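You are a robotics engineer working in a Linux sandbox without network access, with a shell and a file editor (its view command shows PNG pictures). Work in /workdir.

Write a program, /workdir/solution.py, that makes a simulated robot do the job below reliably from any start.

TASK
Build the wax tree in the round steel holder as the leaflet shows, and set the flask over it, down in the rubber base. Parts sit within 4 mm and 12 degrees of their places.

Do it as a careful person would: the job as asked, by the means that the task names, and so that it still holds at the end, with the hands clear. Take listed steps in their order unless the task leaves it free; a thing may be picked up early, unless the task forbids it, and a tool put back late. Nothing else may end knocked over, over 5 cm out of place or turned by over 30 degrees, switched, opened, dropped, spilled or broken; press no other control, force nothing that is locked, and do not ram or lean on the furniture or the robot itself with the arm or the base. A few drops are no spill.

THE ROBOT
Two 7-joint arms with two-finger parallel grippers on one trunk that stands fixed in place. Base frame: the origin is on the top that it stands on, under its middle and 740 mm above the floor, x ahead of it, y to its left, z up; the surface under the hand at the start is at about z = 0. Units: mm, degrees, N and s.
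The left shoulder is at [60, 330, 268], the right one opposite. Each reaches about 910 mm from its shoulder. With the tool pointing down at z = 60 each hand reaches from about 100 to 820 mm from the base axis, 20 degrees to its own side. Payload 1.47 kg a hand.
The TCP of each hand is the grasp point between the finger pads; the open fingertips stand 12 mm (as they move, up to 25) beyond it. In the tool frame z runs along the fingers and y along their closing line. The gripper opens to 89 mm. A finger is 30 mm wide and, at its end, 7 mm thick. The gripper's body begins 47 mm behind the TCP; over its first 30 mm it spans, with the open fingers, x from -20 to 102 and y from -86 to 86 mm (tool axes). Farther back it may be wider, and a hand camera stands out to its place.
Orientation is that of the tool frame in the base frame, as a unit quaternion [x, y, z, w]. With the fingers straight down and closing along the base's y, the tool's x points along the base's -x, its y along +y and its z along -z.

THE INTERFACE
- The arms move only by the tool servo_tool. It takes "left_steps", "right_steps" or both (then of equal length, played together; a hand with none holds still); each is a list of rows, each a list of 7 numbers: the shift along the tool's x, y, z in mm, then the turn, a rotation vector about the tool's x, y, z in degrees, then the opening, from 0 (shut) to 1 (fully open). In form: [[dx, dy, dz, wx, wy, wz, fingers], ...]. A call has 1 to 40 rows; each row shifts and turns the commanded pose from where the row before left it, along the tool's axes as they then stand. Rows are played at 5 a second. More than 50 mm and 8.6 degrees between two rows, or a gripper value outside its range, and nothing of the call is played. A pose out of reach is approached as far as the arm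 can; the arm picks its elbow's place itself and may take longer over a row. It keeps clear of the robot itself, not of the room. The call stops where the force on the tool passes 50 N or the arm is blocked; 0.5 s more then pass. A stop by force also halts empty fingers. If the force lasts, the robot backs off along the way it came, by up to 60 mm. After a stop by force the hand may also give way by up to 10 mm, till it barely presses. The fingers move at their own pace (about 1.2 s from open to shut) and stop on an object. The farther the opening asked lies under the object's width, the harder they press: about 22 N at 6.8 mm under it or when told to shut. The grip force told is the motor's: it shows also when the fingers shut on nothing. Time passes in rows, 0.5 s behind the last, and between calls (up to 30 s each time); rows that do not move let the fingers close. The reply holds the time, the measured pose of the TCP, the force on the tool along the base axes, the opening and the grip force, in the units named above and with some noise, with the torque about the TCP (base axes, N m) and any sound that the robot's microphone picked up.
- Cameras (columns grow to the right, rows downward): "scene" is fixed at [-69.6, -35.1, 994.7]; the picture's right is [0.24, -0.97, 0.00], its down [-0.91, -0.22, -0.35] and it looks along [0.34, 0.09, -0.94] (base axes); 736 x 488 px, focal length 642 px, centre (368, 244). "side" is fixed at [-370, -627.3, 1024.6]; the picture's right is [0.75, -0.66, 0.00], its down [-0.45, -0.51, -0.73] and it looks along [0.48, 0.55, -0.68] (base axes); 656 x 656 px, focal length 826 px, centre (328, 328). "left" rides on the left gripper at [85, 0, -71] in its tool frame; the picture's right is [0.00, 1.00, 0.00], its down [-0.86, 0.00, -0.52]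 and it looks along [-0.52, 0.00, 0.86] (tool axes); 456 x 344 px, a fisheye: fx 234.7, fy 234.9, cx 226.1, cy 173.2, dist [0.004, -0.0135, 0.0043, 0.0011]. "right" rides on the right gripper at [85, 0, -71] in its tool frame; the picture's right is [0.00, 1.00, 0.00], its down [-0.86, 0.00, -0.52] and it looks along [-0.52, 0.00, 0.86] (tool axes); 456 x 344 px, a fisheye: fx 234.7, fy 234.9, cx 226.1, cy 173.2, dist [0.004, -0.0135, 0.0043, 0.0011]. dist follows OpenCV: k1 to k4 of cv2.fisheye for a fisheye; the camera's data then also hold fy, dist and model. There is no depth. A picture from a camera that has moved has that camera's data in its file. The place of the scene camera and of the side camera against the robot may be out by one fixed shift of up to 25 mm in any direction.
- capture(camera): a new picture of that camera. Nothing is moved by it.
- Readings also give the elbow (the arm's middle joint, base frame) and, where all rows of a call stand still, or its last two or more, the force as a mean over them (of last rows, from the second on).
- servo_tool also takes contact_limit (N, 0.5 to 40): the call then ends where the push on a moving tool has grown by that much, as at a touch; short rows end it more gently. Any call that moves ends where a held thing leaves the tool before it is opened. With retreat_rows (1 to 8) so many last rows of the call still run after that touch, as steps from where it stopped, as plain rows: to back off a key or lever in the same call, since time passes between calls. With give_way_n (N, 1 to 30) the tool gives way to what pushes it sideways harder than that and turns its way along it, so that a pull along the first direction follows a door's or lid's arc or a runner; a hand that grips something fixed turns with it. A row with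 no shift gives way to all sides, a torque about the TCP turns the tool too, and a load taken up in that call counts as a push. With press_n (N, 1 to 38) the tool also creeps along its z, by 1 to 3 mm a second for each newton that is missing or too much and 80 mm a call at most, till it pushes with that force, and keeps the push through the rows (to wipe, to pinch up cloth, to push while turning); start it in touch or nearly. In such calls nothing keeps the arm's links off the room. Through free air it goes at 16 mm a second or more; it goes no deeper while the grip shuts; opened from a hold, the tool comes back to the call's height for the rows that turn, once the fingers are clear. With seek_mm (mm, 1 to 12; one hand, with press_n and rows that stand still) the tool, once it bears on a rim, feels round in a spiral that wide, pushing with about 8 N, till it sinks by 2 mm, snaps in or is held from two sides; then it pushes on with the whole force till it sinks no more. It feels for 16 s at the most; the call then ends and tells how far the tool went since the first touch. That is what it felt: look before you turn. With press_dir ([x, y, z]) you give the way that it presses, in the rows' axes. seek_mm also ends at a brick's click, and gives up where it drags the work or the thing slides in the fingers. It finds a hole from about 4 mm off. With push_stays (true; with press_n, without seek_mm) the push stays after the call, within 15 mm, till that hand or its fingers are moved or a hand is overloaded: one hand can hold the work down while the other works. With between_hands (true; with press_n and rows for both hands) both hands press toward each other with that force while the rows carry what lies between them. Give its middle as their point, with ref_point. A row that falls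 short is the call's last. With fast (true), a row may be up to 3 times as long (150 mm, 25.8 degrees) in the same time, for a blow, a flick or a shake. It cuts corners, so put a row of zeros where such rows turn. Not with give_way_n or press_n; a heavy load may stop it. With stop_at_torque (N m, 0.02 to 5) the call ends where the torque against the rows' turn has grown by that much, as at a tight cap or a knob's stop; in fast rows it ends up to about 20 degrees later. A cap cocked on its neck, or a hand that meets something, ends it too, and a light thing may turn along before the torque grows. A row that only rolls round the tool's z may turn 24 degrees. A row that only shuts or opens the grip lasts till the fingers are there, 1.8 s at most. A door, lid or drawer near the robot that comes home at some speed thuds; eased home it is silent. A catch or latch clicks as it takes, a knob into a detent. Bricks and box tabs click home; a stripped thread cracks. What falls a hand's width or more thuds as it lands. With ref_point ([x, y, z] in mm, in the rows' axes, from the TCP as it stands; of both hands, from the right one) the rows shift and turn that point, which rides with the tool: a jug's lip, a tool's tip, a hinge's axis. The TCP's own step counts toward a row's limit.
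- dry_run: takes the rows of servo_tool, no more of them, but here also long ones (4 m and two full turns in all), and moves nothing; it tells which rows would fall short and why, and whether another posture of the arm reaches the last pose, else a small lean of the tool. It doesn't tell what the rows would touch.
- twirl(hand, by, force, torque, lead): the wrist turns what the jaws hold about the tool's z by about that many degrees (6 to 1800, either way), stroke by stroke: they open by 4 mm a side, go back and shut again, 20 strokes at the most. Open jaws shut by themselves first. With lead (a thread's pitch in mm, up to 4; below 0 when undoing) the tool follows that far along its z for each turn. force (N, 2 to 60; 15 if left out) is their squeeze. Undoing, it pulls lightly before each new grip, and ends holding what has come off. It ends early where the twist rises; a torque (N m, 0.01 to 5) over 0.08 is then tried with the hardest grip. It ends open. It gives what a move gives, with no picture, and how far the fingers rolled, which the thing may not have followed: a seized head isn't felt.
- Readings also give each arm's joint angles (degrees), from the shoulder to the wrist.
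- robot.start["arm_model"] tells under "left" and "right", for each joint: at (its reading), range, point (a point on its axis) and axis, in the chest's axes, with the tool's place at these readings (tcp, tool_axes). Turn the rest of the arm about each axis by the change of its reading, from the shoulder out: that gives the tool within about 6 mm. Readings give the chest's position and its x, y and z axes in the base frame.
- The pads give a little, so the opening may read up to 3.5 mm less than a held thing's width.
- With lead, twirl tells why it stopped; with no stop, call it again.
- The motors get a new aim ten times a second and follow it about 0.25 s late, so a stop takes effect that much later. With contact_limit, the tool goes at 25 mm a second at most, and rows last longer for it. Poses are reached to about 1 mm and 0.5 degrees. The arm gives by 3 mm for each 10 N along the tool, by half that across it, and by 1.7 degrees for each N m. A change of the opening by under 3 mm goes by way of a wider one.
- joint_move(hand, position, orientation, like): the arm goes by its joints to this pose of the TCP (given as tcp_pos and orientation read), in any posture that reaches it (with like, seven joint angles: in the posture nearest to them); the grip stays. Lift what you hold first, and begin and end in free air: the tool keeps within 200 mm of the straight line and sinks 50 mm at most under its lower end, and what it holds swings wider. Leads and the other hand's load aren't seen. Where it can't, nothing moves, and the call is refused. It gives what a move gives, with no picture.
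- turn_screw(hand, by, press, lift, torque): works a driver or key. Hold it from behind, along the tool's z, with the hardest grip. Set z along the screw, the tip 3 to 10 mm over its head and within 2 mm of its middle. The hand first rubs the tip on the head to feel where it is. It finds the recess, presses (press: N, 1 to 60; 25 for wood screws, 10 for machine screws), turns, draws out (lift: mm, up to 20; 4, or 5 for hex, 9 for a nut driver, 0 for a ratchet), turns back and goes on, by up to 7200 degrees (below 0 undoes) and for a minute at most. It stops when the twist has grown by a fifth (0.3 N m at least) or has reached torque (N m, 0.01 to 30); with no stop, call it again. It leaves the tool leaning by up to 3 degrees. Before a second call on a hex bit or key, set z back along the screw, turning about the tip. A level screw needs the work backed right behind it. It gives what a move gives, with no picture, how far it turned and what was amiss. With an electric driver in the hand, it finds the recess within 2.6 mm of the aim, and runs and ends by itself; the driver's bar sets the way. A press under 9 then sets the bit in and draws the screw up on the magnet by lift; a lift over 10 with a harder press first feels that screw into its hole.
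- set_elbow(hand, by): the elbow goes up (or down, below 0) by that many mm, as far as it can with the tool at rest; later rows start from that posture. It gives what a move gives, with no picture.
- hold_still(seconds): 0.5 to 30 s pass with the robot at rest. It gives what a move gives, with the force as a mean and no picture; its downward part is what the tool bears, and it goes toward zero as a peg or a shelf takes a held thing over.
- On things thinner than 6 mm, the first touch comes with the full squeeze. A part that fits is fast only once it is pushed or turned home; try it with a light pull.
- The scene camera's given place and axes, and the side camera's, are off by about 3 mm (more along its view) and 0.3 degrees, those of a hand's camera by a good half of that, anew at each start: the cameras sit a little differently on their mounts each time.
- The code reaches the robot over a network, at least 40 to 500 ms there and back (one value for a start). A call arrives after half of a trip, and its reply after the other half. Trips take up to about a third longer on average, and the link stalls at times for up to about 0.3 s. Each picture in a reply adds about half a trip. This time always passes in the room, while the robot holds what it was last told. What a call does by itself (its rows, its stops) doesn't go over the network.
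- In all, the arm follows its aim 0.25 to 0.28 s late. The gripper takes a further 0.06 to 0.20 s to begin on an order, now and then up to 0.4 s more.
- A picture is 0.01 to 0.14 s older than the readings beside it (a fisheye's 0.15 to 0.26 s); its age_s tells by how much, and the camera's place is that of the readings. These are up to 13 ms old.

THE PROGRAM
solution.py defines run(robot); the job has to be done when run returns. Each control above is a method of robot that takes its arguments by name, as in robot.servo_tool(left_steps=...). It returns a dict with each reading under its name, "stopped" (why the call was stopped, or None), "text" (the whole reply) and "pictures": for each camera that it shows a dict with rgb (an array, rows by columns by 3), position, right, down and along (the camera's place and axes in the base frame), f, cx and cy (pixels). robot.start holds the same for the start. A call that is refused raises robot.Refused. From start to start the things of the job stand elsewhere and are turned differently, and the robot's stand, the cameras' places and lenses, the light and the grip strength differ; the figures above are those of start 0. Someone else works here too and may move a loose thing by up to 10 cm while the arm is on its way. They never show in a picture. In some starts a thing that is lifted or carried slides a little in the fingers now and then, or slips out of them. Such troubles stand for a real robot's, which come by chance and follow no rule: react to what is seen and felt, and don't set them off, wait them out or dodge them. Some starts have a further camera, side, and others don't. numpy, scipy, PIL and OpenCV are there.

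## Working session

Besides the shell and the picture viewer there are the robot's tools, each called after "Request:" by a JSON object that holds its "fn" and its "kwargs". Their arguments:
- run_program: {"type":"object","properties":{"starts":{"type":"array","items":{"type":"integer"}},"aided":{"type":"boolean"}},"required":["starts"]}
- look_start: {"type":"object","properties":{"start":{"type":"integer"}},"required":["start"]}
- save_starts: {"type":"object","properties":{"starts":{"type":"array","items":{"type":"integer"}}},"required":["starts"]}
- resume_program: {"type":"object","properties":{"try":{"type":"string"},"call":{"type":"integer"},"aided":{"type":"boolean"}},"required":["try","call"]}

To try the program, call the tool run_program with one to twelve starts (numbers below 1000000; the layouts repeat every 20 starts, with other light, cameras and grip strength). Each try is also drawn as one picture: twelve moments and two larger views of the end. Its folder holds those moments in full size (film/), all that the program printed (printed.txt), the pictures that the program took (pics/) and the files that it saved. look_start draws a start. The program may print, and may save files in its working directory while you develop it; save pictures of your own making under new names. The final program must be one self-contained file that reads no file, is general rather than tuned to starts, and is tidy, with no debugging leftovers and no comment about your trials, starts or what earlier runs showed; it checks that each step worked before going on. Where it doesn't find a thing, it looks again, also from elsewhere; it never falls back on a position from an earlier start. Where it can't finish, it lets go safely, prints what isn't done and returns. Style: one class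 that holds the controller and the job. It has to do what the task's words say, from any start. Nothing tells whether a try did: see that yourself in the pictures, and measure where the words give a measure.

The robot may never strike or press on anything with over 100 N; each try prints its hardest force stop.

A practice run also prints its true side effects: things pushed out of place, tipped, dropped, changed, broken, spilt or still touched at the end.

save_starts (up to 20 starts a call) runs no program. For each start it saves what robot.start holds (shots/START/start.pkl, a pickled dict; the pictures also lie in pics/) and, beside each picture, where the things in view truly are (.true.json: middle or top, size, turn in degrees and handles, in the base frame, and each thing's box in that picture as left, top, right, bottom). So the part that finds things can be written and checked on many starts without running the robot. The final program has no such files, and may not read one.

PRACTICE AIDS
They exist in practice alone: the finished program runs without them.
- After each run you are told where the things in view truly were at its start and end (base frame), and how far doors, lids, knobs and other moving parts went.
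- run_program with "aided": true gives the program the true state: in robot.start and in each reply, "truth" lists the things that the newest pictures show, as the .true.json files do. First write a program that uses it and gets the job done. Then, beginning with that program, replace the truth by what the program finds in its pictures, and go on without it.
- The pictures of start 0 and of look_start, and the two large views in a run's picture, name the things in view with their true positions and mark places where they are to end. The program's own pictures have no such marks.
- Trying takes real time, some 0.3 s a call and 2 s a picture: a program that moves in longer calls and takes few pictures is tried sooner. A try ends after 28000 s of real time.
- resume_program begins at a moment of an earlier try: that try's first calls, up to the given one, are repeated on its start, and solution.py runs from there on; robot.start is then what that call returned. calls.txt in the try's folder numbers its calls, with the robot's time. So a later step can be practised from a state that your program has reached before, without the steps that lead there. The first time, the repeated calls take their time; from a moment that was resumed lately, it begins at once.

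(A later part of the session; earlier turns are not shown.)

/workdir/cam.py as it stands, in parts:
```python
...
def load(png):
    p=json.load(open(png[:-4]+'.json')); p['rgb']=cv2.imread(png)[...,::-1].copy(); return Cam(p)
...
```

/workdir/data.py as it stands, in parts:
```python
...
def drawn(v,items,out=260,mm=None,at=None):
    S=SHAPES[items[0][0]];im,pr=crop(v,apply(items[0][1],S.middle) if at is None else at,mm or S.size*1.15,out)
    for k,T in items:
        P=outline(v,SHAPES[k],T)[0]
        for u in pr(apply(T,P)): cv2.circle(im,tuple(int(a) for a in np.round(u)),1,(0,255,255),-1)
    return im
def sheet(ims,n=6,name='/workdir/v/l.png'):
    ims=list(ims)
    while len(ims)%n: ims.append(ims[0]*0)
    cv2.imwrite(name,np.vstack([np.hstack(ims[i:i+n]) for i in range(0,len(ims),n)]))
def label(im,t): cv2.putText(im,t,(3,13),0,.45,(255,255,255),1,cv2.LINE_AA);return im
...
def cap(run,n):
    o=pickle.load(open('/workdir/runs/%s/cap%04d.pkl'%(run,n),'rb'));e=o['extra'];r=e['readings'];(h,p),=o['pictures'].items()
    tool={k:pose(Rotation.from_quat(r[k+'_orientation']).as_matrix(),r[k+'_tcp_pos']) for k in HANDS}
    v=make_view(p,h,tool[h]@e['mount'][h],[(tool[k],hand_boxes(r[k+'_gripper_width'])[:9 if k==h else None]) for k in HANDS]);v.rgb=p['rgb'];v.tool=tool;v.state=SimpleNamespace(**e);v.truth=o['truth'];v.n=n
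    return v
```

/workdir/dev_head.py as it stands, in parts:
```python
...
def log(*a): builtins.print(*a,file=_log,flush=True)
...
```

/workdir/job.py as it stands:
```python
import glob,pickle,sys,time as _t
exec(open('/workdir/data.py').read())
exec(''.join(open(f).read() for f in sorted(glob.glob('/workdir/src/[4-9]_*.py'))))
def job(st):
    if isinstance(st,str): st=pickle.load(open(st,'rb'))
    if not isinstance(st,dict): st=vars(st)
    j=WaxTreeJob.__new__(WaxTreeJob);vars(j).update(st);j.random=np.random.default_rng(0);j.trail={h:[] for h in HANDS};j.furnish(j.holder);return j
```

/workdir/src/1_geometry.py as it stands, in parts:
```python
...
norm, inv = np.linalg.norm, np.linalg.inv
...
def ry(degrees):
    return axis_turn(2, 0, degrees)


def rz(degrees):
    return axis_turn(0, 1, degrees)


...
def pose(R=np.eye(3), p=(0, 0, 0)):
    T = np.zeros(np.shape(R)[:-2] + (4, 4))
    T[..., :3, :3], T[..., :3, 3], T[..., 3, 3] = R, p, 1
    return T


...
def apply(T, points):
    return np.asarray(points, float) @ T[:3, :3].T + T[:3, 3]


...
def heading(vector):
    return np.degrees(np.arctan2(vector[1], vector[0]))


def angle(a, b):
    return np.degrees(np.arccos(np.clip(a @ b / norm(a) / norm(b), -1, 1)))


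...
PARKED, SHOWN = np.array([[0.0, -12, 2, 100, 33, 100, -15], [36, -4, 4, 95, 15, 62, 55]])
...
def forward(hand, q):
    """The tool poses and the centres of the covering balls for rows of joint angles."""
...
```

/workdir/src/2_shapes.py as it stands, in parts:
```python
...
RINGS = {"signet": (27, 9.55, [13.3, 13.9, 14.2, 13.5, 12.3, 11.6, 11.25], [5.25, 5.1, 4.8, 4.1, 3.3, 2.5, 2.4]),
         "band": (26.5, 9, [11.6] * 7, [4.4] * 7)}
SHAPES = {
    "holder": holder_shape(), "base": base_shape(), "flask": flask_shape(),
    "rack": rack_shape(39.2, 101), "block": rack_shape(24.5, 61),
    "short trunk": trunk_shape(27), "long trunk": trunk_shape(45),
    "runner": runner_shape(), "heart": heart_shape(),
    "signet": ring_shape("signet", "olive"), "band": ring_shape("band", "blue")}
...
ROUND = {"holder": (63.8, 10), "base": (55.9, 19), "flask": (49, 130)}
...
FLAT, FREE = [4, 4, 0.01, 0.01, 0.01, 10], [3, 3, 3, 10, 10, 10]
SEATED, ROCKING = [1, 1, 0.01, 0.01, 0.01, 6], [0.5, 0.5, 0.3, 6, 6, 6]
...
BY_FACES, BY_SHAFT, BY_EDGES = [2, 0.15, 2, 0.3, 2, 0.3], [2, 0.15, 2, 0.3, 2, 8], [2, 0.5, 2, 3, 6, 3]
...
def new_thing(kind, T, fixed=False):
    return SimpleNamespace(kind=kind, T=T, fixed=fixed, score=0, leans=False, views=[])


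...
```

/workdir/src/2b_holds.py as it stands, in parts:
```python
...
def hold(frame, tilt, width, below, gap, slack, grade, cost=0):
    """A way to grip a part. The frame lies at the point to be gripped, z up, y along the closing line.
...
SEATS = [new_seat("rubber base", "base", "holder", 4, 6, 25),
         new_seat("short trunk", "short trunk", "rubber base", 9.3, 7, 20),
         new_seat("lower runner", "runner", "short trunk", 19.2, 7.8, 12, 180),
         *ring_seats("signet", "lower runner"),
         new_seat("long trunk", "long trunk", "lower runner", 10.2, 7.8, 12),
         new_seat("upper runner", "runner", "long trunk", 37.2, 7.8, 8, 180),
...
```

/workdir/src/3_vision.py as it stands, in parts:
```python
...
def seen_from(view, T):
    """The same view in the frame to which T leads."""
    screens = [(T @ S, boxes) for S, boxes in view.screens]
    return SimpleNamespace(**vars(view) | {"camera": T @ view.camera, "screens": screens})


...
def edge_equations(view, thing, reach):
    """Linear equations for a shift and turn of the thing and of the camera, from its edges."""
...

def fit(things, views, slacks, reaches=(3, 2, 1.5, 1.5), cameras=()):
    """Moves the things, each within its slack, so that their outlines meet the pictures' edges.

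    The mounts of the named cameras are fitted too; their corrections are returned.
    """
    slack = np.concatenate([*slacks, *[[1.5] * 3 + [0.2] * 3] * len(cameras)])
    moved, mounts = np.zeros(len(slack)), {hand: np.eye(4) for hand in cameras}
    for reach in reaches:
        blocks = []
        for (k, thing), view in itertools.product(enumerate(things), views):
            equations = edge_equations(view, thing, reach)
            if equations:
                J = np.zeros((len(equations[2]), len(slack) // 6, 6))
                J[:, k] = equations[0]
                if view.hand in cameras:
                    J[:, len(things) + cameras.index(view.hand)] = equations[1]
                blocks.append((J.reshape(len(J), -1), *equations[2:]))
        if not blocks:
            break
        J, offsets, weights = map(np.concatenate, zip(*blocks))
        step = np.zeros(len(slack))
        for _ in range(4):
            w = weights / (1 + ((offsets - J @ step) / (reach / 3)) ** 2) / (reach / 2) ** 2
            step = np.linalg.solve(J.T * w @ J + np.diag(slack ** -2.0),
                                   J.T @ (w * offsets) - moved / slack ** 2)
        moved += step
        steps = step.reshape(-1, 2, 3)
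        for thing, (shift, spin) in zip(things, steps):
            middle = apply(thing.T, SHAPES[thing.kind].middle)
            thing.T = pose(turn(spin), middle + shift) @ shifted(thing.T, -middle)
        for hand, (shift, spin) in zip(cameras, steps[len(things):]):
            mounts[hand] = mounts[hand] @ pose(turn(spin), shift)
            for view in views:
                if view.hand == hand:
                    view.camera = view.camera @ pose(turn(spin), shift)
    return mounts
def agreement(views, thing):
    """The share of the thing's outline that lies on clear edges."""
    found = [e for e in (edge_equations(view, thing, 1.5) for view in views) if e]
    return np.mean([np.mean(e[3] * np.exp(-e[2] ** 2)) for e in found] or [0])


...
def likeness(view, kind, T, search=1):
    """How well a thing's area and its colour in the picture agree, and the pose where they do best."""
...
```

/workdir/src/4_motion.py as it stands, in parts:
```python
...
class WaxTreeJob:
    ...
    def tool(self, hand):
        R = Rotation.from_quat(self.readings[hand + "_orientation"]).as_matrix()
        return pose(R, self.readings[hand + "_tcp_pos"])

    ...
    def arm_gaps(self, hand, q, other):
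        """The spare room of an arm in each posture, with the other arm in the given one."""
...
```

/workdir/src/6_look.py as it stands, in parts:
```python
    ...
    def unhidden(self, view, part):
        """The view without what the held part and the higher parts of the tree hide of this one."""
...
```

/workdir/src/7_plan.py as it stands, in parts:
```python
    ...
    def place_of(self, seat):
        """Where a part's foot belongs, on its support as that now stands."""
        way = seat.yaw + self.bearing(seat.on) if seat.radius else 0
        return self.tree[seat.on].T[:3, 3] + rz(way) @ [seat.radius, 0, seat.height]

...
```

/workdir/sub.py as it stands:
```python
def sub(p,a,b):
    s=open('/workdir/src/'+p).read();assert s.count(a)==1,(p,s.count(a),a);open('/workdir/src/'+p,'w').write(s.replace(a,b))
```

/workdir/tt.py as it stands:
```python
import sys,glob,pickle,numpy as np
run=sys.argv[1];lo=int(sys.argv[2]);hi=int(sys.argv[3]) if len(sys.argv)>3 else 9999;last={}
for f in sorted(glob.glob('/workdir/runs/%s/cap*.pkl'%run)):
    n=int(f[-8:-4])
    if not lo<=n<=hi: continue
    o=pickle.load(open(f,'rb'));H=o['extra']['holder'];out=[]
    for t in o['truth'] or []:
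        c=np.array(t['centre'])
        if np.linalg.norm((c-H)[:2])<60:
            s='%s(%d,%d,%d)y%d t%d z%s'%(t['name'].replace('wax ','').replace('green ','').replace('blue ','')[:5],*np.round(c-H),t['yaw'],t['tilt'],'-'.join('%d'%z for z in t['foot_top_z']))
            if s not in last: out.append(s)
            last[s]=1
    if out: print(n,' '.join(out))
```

View /workdir/runs/017_start14/film.png

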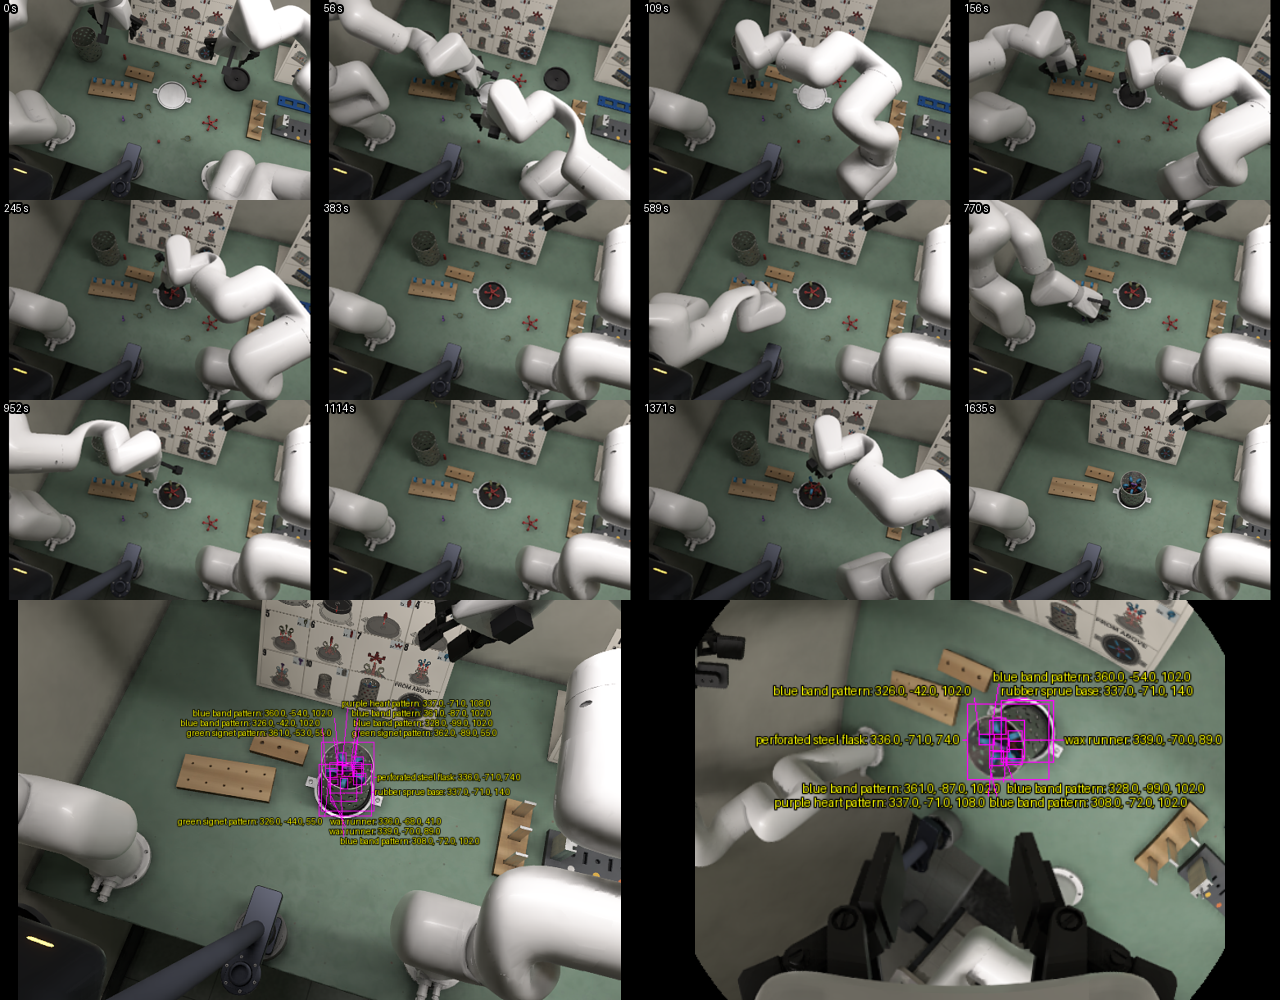

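```bash
cd /workdir; cp -r src src_c5; python - <<'E'
from sub import sub
sub('3_vision.py','''    The mounts of the named cameras are fitted too; their corrections are returned.
    """
    slack = np.concatenate([*slacks, *[[1.5] * 3 + [0.2] * 3] * len(cameras)])
    moved, mounts = np.zeros(len(slack)), {hand: np.eye(4) for hand in cameras}
    for reach in reaches:
        blocks = []
        for (k, thing), view in itertools.product(enumerate(things), views):
            equations = edge_equations(view, thing, reach)
            if equations:
                J = np.zeros((len(equations[2]), len(slack) // 6, 6))
                J[:, k] = equations[0]
                if view.hand in cameras:
                    J[:, len(things) + cameras.index(view.hand)] = equations[1]
                blocks.append((J.reshape(len(J), -1), *equations[2:]))
''','''    Blur may swell or shrink the outlines of each view by about `swell` pixels. The mounts of the
    named cameras are fitted too; their corrections are returned.
    """
    slack = np.concatenate([*slacks, *[[1.5] * 3 + [0.2] * 3] * len(cameras), [swell] * len(views)])
    moved, mounts = np.zeros(len(slack)), {hand: np.eye(4) for hand in cameras}
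    for reach in reaches:
        blocks = []
        for (k, thing), (n, view) in itertools.product(enumerate(things), enumerate(views)):
            equations = edge_equations(view, thing, reach)
            if equations:
                J = np.zeros((len(equations[2]), len(things) + len(cameras), 6))
                J[:, k] = equations[0]
                if view.hand in cameras:
                    J[:, len(things) + cameras.index(view.hand)] = equations[1]
                blocks.append((np.c_[J.reshape(len(J), -1), np.eye(len(views))[[n] * len(J)]], *equations[2:]))
''')
sub('3_vision.py','''cameras=()):
    """Moves''','''cameras=(), swell=0.01):
    """Moves''')
sub('3_vision.py','''        moved += step
        steps = step.reshape(-1, 2, 3)
''','''        moved[:-len(views)] += step[:-len(views)]
        steps = step[:-len(views)].reshape(-1, 2, 3)
''')
E
cat > t26.py <<'E'
exec(open('/workdir/job.py').read())
import os
R={}
for run in sys.argv[1:]:
    ns=sorted(int(f[-8:-4]) for f in glob.glob('runs/%s/cap*.pkl'%run));seen=set()
    for n in ns:
        if n+1 not in ns: continue
        a,b=cap(run,n),cap(run,n+1);h=a.hand;l=a.state.load[h]
        if not l or b.hand==h: continue
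        key=(l.width,l.kind,l.hold.grip.tobytes())
        if key in seen: continue
        seen.add(key)
        S=SHAPES[l.kind].points;c0=(S.min(0)+S.max(0))/2
        t=[t for t in (a.truth or [])+(b.truth or []) if norm(np.array(t['centre'])-apply(a.tool[h]@l.T,c0))<15]
        if not t: continue
        t=t[0];out=[]
        for sw in (None,0.01,0.2,0.6):
            frame=pose(ry(heading(l.T[[2,0],2])));V=[seen_from(v,inv(a.tool[h]@frame)) for v in (a,b)]
            tr=new_thing(l.kind,inv(frame)@l.T)
            if sw: fit([tr],V,[l.hold.slack],(4,3,2,1.5,1.5),swell=sw)
            T=a.tool[h]@frame@tr.T
            e=a.tool[h][:3,:3].T@(np.array(t['centre'])-apply(T,c0))
            R.setdefault((l.kind,l.hold.slack==BY_FACES,sw),[]).append([*e,t['tilt']-angle(T[:3,2],Z)])
for k,v in R.items(): print(k,len(v),np.mean(v,0),np.std(v,0))
E
OMP_NUM_THREADS=1 python t26.py 016_start1 016_start14 016_start7 017_start1 017_start14
```

```text
('signet', False, None) 14 [0.1  0.2  0.21 0.38] [0.48 0.24 0.37 0.55]
('signet', False, 0.01) 14 [ 0.24  0.32 -0.55 -0.51] [0.34 0.36 0.26 0.97]
('signet', False, 0.2) 14 [ 0.23  0.33 -0.56 -0.47] [0.34 0.38 0.26 0.97]
('signet', False, 0.6) 14 [ 0.22  0.3  -0.57 -0.53] [0.34 0.32 0.25 0.78]
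('signet', True, None) 6 [-0.44 -0.08  0.56 -1.12] [0.52 0.52 0.29 1.06]
('signet', True, 0.01) 6 [ 0.4   0.04 -0.26 -1.03] [0.36 0.41 0.45 1.08]
('signet', True, 0.2) 6 [ 0.4   0.03 -0.23 -1.02] [0.37 0.39 0.43 1.08]
('signet', True, 0.6) 6 [ 0.39  0.03 -0.21 -1.03] [0.38 0.4  0.41 1.05]
('long trunk', False, None) 1 [ 0.13 -0.28 -0.14  0.76] [0. 0. 0. 0.]
('long trunk', False, 0.01) 1 [ 0.26 -1.13 -0.2   3.3 ] [0. 0. 0. 0.]
('long trunk', False, 0.2) 1 [ 0.25 -1.09 -0.28  3.17] [0. 0. 0. 0.]
('long trunk', False, 0.6) 1 [ 0.24 -1.07 -0.3   3.17] [0. 0. 0. 0.]
('band', True, None) 4 [ 0.06 -0.2  -0.13 -0.01] [0.34 0.43 0.24 0.39]
('band', True, 0.01) 4 [ 0.28 -0.22 -0.6   0.08] [0.11 0.37 0.12 0.24]
('band', True, 0.2) 4 [ 0.3  -0.21 -0.64  0.05] [0.17 0.39 0.11 0.26]
('band', True, 0.6) 4 [ 0.3  -0.21 -0.64  0.04] [0.18 0.4  0.11 0.28]
('heart', True, None) 1 [-0.17 -0.04 -0.5   0.41] [0. 0. 0. 0.]
('heart', True, 0.01) 1 [ 0.17 -0.04 -0.3   0.46] [0. 0. 0. 0.]
('heart', True, 0.2) 1 [ 0.17 -0.04 -0.32  0.46] [0. 0. 0. 0.]
('heart', True, 0.6) 1 [ 0.17 -0.04 -0.33  0.46] [0. 0. 0. 0.]
```

```bash
cd /workdir; cp src_c5/3_vision.py src/; grep -h -A1 "LETGO" runs/017_start14/log.txt >/dev/null; grep -h "REFIT" runs/017_start14/log.txt | cut -c1-100 | awk '{print $3,$4,$NF}' | tr '\n' ';'; echo; sed -n '/#632 /,/#700 /p' runs/017_start1/log.txt | grep -v -E "servo|joint" | cut -c1-200; cat > t27.py <<'E'
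exec(open('/workdir/job.py').read())
j=job('runs/017_start1/state0461.pkl') if 0 else job('runs/017_start14/state0461.pkl')
for q7 in (55,145,-35):
    q=SHOWN.copy();q[6]=q7
    T=forward('left',q)[0][0];O=forward('right',PARKED)[0][0]@j.mount['right']
    e=(inv(T)@O)[:3,3];p=apply(inv(O)@T,[0,0,25]);print(q7,T[:3,3],e,norm(e),'off axis',angle(p,Z),p,j.arm_gaps('left',q,PARKED))
E
OMP_NUM_THREADS=1 python t27.py
```

```text
rubber base 0.72;rubber base 0.63;short trunk 0.37;short trunk 0.00;lower runner 0.58;lower runner 0.73;lower runner 0.72;lower runner 0.75;lower runner 0.74;lower runner 0.69;lower runner 0.72;lower runner 0.71;lower runner 0.69;lower runner 0.69;lower runner 0.74;lower runner 0.71;lower runner 0.70;lower runner 0.78;lower runner 0.77;lower runner 0.75;lower runner 0.80;lower runner 0.25;long trunk 0.59;long trunk 0.00;upper runner 0.61;upper runner 0.50;upper runner 0.49;upper runner 0.59;upper runner 0.55;upper runner 0.55;upper runner 0.60;upper runner 0.59;upper runner 0.56;upper runner 0.74;upper runner 0.72;upper runner 0.72;upper runner 0.69;upper runner 0.41;upper runner 0.45;upper runner 0.45;heart [-0.6 0.54;flask [-1.4 0.49;
   #632 capture left
 +new #632 signet[234.2 101.4  19.6] y-44 t82 s0.82L
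EXAMINE #632 signet[234.2 101.4  19.6] y-44 t82 s0.82L
   #636 capture left
   #641 capture right
   #644 capture right
  -> ['signet[232.5 106.3  33.3] y152 t0 s0.88']
PICK #644 left signet[232.5 106.3  33.3] y152 t0 s0.88 tilt 0 cost 34 hold 0 seat
   #649 capture left
 got w 10.6 (10.5) signet[232.3 106.1  33.3] y149 t0 s0.93
   #659 capture left
   #660 capture right
 GAUGE #660 2 signet agree 0.41 dfoot [-0.1 -0.3  1.5] drot [ 0.1  1.3 -0.1]
 INSERT #662 signet 4 left yaw 108 lean 1
   #664 capture left
 GAUGE #664 1 signet agree 0.49 dfoot [-0.7 -0.1  0. ] drot [ 0.1 -1.4  0. ]
 slid 0.60
 REFIT #664 lower runner [-0.2  0.5] yaw -179.9 -> -179.5 agree 0.83
   #672 capture left
 LEAN #672 0.3
 LETGO foot [327.9 -42.9  35.9] off [-0.4 -0.4  0.8]
   #678 capture left
 REFIT #678 lower runner [0.1 0.1] yaw -180.0 -> 179.9 agree 0.81
== signet 5 #678 1198s
SEARCH #678 ['signet']
   #682 capture left
   #685 capture left
   #688 capture left
   #691 capture left
   #694 capture left
   #697 capture left
   #700 capture left
55 [454.8  -63.92 455.94] [ 19.16 137.12  30.17] 141.7024451272065 off axis 35.921565048668846 [-65.59 -48.01 112.2 ] [18.86]
145 [454.8  -63.92 455.94] [-137.12   19.16   30.17] 141.70244512720646 off axis 35.921565048668846 [-65.59 -48.01 112.2 ] [28.11]
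-35 [454.8  -63.92 455.94] [137.12 -19.16  30.17] 141.7024451272064 off axis 35.921565048668846 [-65.59 -48.01 112.2 ] [14.94]
```

```bash
cd /workdir; sed -n '/#609 /,/#632 /p' runs/017_start1/log.txt | cut -c1-150; sed -n '/#805 /,$p' runs/017_start1/log.txt | grep -v -E "servo|joint|capture" | cut -c1-200; cat > t28.py <<'E'
import sys,glob,pickle,numpy as np
run=sys.argv[1];lo=int(sys.argv[2]);hi=int(sys.argv[3]);last={}
for f in sorted(glob.glob('/workdir/runs/%s/cap*.pkl'%run)):
    n=int(f[-8:-4])
    if not lo<=n<=hi: continue
    o=pickle.load(open(f,'rb'));out=[]
    for t in o['truth'] or []:
        if sys.argv[4] in t['name']:
            s='(%d,%d,%d)y%d t%d'%(*t['centre'],t['yaw'],t['tilt'])
            if s not in last: out.append(s)
            last[s]=1
    if out: print(n,' '.join(out))
E
python t28.py 017_start1 560 960 signet
```

```text
   #609 1098s servo l [213.6 -25.7  84.5] F [0.7 0.1 0.1] w 22.8 L  
 got w 22.8 (23.2) signet[205.4 -29.8   4.2] y120 t85 s0.96
   #610 1099s joint r [ 424.8 -176.7  440.4] F [ 0.3  0.4 -0.6] w 50.3 [ -4 -12   5 100  34 100 -16]  
   #611 1102s joint l [ 218.2 -230.3  427.8] F [ 0.6 -0.4 -0.1] w 22.8 [  4   1  66  95  15  58 -32]  
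   #612 1104s joint l [299.   19.5 251.3] F [-0.1 -1.   0.2] w 22.8 [ 16  -6  34 117   6  81  -5]  
   #613 1106s joint l [455.2 -63.9 456.2] F [-0.1  0.3  0.3] w 22.8 [32 -4  8 95 16 62 55]  
   #615 capture left
   #616 capture right
 GAUGE #616 2 signet agree 0.48 dfoot [ 0.9 -0.1  1.1] drot [0.5 1.4 0. ]
   #617 1111s joint l [319.9 -39.5 274.9] F [-1.1 -0.2 -0.4] w 22.8 [ 40  -4  17 113  -5  72  12]  
   #618 1113s joint l [220.6  84.2  99.5] F [0.1 0.9 0.4] w 22.8 [ 49   0  26 143 -27  68 -28]  
 INSERT #618 rack left yaw 150 lean 37
   #620 capture left
 GAUGE #620 1 signet agree 0.72 dfoot [-0.4  0.1  0.3] drot [-0.9 -0.3 -0.5]
 slid 0.18
   #622 1117s servo l [220.1  84.6  54.4] F [0.3 0.  1.2] w 22.8 L4  
   #623 1118s servo l [220.6  82.7  54.6] F [ 0.3  0.5 -0.3] w 22.8 L  
   #624 1119s servo l [220.5  82.9  54.5] F [-0.8 -0.2 -0.1] w 22.8 L  
   #625 1120s servo l [220.9  83.9  54.7] F [-0.5 -0.6  0. ] w 22.8 L  
   #626 1122s servo l [220.5  84.1  49.8] F [ 0.8  0.6 -0.5] w 22.8 L3.0 TOUCH 
   #627 1124s servo l [220.4  84.3  44.7] F [-0.4  0.3  1.5] w 22.8 L5.0 TOUCH 
 LETGO foot [232.6 106.1   6.6] off [-0.   0.5  0.3]
   #628 1126s servo l [220.4  84.4  44.6] F [-0.3 -0.6  0.8] w 28.8 L  
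   #629 1128s servo l [220.   84.2 100.5] F [ 0.2 -0.1  0.8] w 28.8 L  
   #630 1129s servo l [220.3  84.3 100.4] F [-0.2 -0.4 -0.1] w 49.8 L  
   #632 capture left
  -> []
SEARCH #805 ['signet']
 +new #814 signet[233.5 103.2  18.4] y-5 t85 s0.57
PICK #814 right signet[233.5 103.2  18.4] y-5 t85 s0.57 tilt 45 cost 32 hold 110 aside
 got w 4.7 (4.7) signet[232.8 103.9  18.4] y-5 t85 s0.60
 LETGO foot [191.4  -6.3   2.1] off [-0.2  0.4  0.2]
PICK #835 left signet[204.2 -29.8   4.2] y28 t85 s0.92 tilt 40 cost 25 hold 30 aside
 got w 23.0 (23.2) signet[205.5 -30.    4.2] y29 t85 s0.95
 LETGO foot [191.3  -6.4   1.8] off [-0.2  0.3 -0. ]
PICK #857 left signet[204.8 -30.    4.2] y31 t85 s0.96 tilt 40 cost 10 hold 30 aside
 got w 22.4 (23.2) signet[204.8 -29.9   4.2] y31 t85 s0.95
 LETGO foot [191.3  -6.5   2. ] off [-0.2  0.2  0.1]
PICK #878 left signet[204.7 -29.7   4.2] y30 t85 s0.98 tilt 40 cost 9 hold 30 aside
 got w 22.7 (23.2) signet[204.7 -30.    4.2] y30 t85 s0.95
 LETGO foot [191.8  -6.2   2. ] off [0.3 0.5 0.1]
PICK #899 left signet[205.3 -29.9   4.2] y30 t85 s0.95 tilt 40 cost 9 hold 30 aside
 got w 22.9 (23.2) signet[204.8 -29.6   4.2] y30 t85 s0.94
 LETGO foot [192.2  -6.8   1.9] off [ 0.7 -0.  -0. ]
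PICK #920 left signet[205.8 -30.8   4.2] y30 t85 s0.95 tilt 40 cost 10 hold 30 aside
 got w 23.0 (23.2) signet[205.8 -30.2   4.2] y30 t85 s0.94
 LETGO foot [191.3  -6.7   1.8] off [-0.3 -0.  -0.1]
PICK #940 left signet[205.2 -29.8   4.2] y29 t85 s0.96 tilt 40 cost 9 hold 30 aside
 got w 22.9 (23.2) signet[205.1 -29.9   4.2] y29 t85 s0.95
 LETGO foot [191.4  -7.2   2.2] off [-0.2 -0.5  0.4]
END 1799s #960 cpu 393
573 (310,-70,55)y-176 t6 (363,-88,55)y142 t6 (157,126,4)y162 t85 (234,109,18)y175 t85 (361,-51,55)y-143 t6
595 (199,-34,4)y119 t85
615 (452,-81,431)y-72 t47
620 (232,105,82)y151 t2
632 (232,106,26)y151 t0 (234,111,18)y175 t85
659 (461,-81,424)y-160 t30
664 (329,-43,111)y108 t1
672 (311,-70,55)y-176 t9 (363,-88,55)y142 t8 (328,-43,60)y108 t1 (361,-51,55)y-143 t7
678 (310,-70,55)y-176 t7 (328,-43,55)y111 t0
835 (202,-24,4)y-151 t85
857 (201,-24,4)y-149 t85
878 (201,-24,4)y-150 t85
899 (201,-23,4)y-150 t85
920 (202,-24,4)y-149 t85
```

```bash
cd /workdir; cat > t29.py <<'E'
exec(open('/workdir/job.py').read())
import re
ims=[]
for run in sys.argv[1:]:
    L=open('runs/%s/log.txt'%run).read().split('\n');seat=None
    for i,l in enumerate(L):
        m=re.match(r'== (.*) #(\d+)',l)
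        if m and seat and glob.glob('runs/%s/cap%04d.pkl'%(run,int(m[2]))):
            v=cap(run,int(m[2]));j=job(v.state);S=[s for s in SEATS if s.name==seat][0]
            if seat in j.tree:
                out=[]
                nxt=[s for s in SEATS if s.name==m[1]][0]
                cands=[(seat,j.tree[seat])]
                if nxt.on in j.tree: cands.append(('ABSENT '+nxt.name,new_thing(nxt.kind,pose(rz(nxt.yaw or 0),j.place_of(nxt)))))
                for name,p in cands:
                    t=new_thing(p.kind,p.T);w=v
                    fit([t],[w],[[1.5,1.5,0.3,5,5,8] if p.kind in RINGS else SEATED],(4,3,2,1.5))
                    tr=[u for u in v.truth if norm(np.array(u['centre'])-apply(t.T,(SHAPES[t.kind].points.min(0)+SHAPES[t.kind].points.max(0))/2))<8]
                    out.append('%s ag %.2f lk %.2f'%(name,agreement([w],t),likeness(w,t.kind,t.T)[0])+(' yaw %.0f tilt %.0f'%(heading(t.T[:,0]),angle(t.T[:3,2],Z))+(' true %d %d'%(tr[0]['yaw'],tr[0]['tilt']) if tr else '') if p.kind in RINGS else ''))
                    if name==seat and len(ims)<18: ims.append(label(drawn(v,[(t.kind,t.T)],250,40 if t.kind not in ROUND else 90),name))
                print(run,m[2],' | '.join(out))
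        if m: seat=m[1]
sheet(ims,6)
E
OMP_NUM_THREADS=1 python t29.py 017_start14 017_start1 016_start7
```

```text
017_start14 100 rubber base ag 0.72 lk 0.99 | ABSENT short trunk ag 0.11 lk 0.00
017_start14 128 short trunk ag 0.37 lk 0.93 | ABSENT lower runner ag 0.03 lk 0.21
017_start14 153 lower runner ag 0.58 lk 0.90 | ABSENT signet 1 ag 0.26 lk 0.01 yaw 34 tilt 6
017_start14 262 signet 1 ag 0.67 lk 0.90 yaw 37 tilt 2 true 36 0 | ABSENT signet 2 ag 0.19 lk 0.00 yaw -179 tilt 1
017_start14 328 signet 2 ag 0.69 lk 0.90 yaw 178 tilt 4 true 179 4 | ABSENT signet 3 ag 0.26 lk 0.00 yaw -32 tilt 4
017_start14 439 signet 3 ag 0.61 lk 0.88 yaw -35 tilt 3 true -36 5 | ABSENT signet 4 ag 0.10 lk 0.00 yaw 109 tilt 5
017_start14 563 signet 4 ag 0.41 lk 0.91 yaw 102 tilt 4 true 108 4 | ABSENT signet 5 ag 0.15 lk 0.00 yaw -105 tilt 6
017_start14 716 signet 5 ag 0.69 lk 0.91 yaw -108 tilt 3 true -108 0 | ABSENT long trunk ag 0.15 lk 0.53
017_start14 741 long trunk ag 0.59 lk 0.82 | ABSENT upper runner ag 0.12 lk 0.33
017_start14 763 upper runner ag 0.61 lk 0.90 | ABSENT band 1 ag 0.08 lk 0.00 yaw 26 tilt 2
017_start14 807 band 1 ag 0.78 lk 0.97 yaw 34 tilt 2 true 36 4 | ABSENT band 2 ag 0.10 lk 0.00 yaw -179 tilt 1
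017_start14 843 band 2 ag 0.86 lk 0.98 yaw -180 tilt 0 true -180 0 | ABSENT band 3 ag 0.15 lk 0.00 yaw -34 tilt 4
017_start14 886 band 3 ag 0.91 lk 0.97 yaw 145 tilt 4 true 144 0 | ABSENT band 4 ag 0.06 lk 0.00 yaw 110 tilt 3
017_start14 950 band 4 ag 0.85 lk 0.98 yaw 108 tilt 5 true 108 0 | ABSENT band 5 ag 0.25 lk 0.00 yaw -125 tilt 1
017_start14 978 band 5 ag 0.87 lk 0.99 yaw -109 tilt 3 true -108 0 | ABSENT heart ag 0.38 lk 0.00
017_start14 1006 heart ag 0.54 lk 0.90 | ABSENT flask ag 0.08 lk 0.39
017_start1 122 rubber base ag 0.54 lk 0.99 | ABSENT short trunk ag 0.20 lk 0.00
017_start1 151 short trunk ag 0.56 lk 0.94 | ABSENT lower runner ag 0.04 lk 0.24
017_start1 174 lower runner ag 0.14 lk 0.72 | ABSENT signet 1 ag 0.32 lk 0.00 yaw 32 tilt 6
017_start1 240 signet 1 ag 0.67 lk 0.85 yaw -144 tilt 2 true -143 0 | ABSENT signet 2 ag 0.16 lk 0.00 yaw -179 tilt 3
017_start1 304 signet 2 ag 0.66 lk 0.88 yaw 180 tilt 3 true 180 0 | ABSENT signet 3 ag 0.15 lk 0.00 yaw -35 tilt 5
017_start1 361 signet 3 ag 0.32 lk 0.86 yaw 155 tilt 4 true 142 6 | ABSENT signet 4 ag 0.07 lk 0.00 yaw 109 tilt 4
017_start1 678 signet 4 ag 0.45 lk 0.89 yaw 109 tilt 4 true 111 0 | ABSENT signet 5 ag 0.26 lk 0.00 yaw -105 tilt 8
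```

View /workdir/v/l.png

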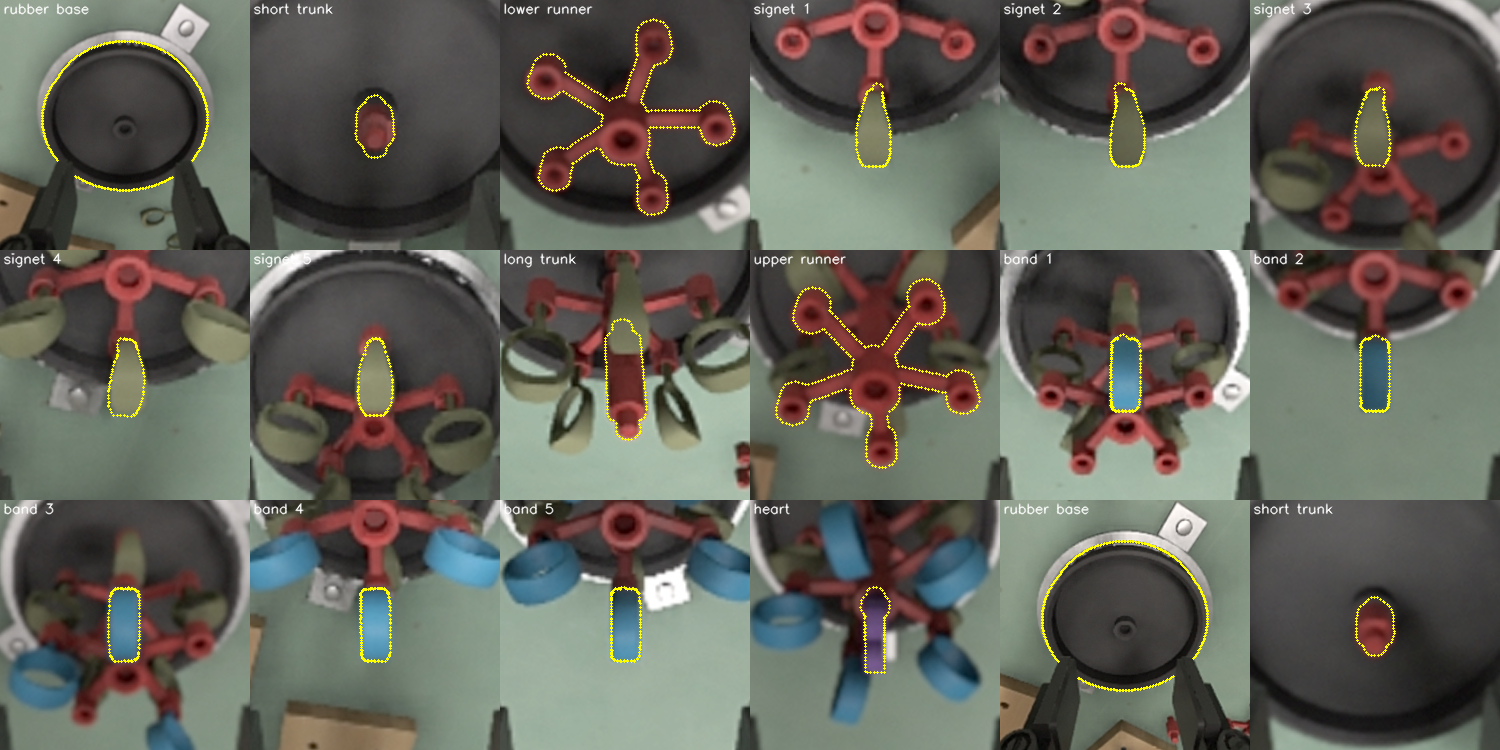

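```bash
cd /workdir; python tt.py 017_start1 150 240; grep -E "REFIT|LETGO|GAUGE|INSERT" runs/017_start1/log.txt | sed -n 5,22p | cut -c1-140; cat > t30.py <<'E'
exec(open('/workdir/job.py').read())
run=sys.argv[1];name=sys.argv[2];ims=[]
for n in map(int,sys.argv[3:]):
    v=cap(run,n);j=job(v.state);p=j.tree[name]
    ims.append(label(drawn(v,[(p.kind,p.T)],400,45),'%d'%n))
    t=new_thing(p.kind,p.T);fit([t],[j.unhidden(v,t)],[SEATED],(4,3,2,1.5));ims.append(drawn(v,[(p.kind,t.T)],400,45))
    t=new_thing(p.kind,p.T);fit([t],[j.unhidden(v,t)],[FREE],(5,4,3,2,1.5));ims.append(label(drawn(v,[(p.kind,t.T)],400,45),'%.2f %s'%(agreement([v],t),(t.T-p.T)[:3,3].round(1))))
sheet(ims,3)
E
OMP_NUM_THREADS=1 python t30.py 017_start1 "lower runner" 174
```

```text
151 rubbe(0,0,14)y-71 t0 z4-23 short(-1,0,26)y2 t0 z13-40
163 runne(1,-2,96)y67 t0 z87-105
174 short(0,-1,26)y3 t0 z13-40 runne(3,-2,41)y73 t0 z32-50
228 signe(24,19,110)y-143 t1 z90-131
234 short(0,-1,26)y2 t0 z12-39 signe(18,22,58)y-143 t1 z38-78 runne(3,-2,41)y70 t0 z32-50
240 signe(24,16,55)y-143 t0 z35-75 runne(3,-2,41)y54 t0 z32-50
 REFIT #122 rubber base [ 0.7 -1.2] yaw 0.1 -> -2.3 agree 0.54
 INSERT #135 short trunk left yaw 0 lean 0
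 GAUGE #137 1 short trunk agree 0.18 dfoot [ 0.8  0.  -0. ] drot [ 0.  -1.   0.2]
 REFIT #137 rubber base [-1.8  0.4] yaw -2.3 -> -2.2 agree 0.62
 LETGO foot [335.3 -71.   12.4] off [-0.6 -0.3 -0.9]
 REFIT #151 short trunk [-0.4  0. ] yaw -0.3 -> -1.4 agree 0.56
 INSERT #161 lower runner left yaw 180 lean 0
 GAUGE #163 1 runner agree 0.15 dfoot [-0.8 -0.2 -0. ] drot [0.2 0.7 5.1]
 REFIT #163 short trunk [1.7 0.6] yaw -1.4 -> -2.3 agree 0.58
 LETGO foot [337.6 -70.7  32.2] off [ 0.5 -0.5 -0.3]
 REFIT #174 lower runner [ 1.9 -0.1] yaw 180.0 -> -174.3 agree 0.14
 GAUGE #194 2 signet agree 0.51 dfoot [ 0.5 -0.3  0.5] drot [0.9 2.  0. ]
 INSERT #196 rack left yaw 150 lean 37
 GAUGE #198 1 signet agree 0.73 dfoot [-0.3 -0.2  0.2] drot [-0.4  0.3 -1.2]
 LETGO foot [232.2 106.    5.4] off [-0.4  0.4 -0.9]
 GAUGE #225 2 signet agree 0.51 dfoot [-0.5  0.2  0.6] drot [-0.3 -0.4  0.2]
 INSERT #226 signet 1 right yaw -144 lean 1
 GAUGE #228 1 signet agree 0.42 dfoot [ 0.7  0.2 -0. ] drot [-0.4  0.9  0.2]
```

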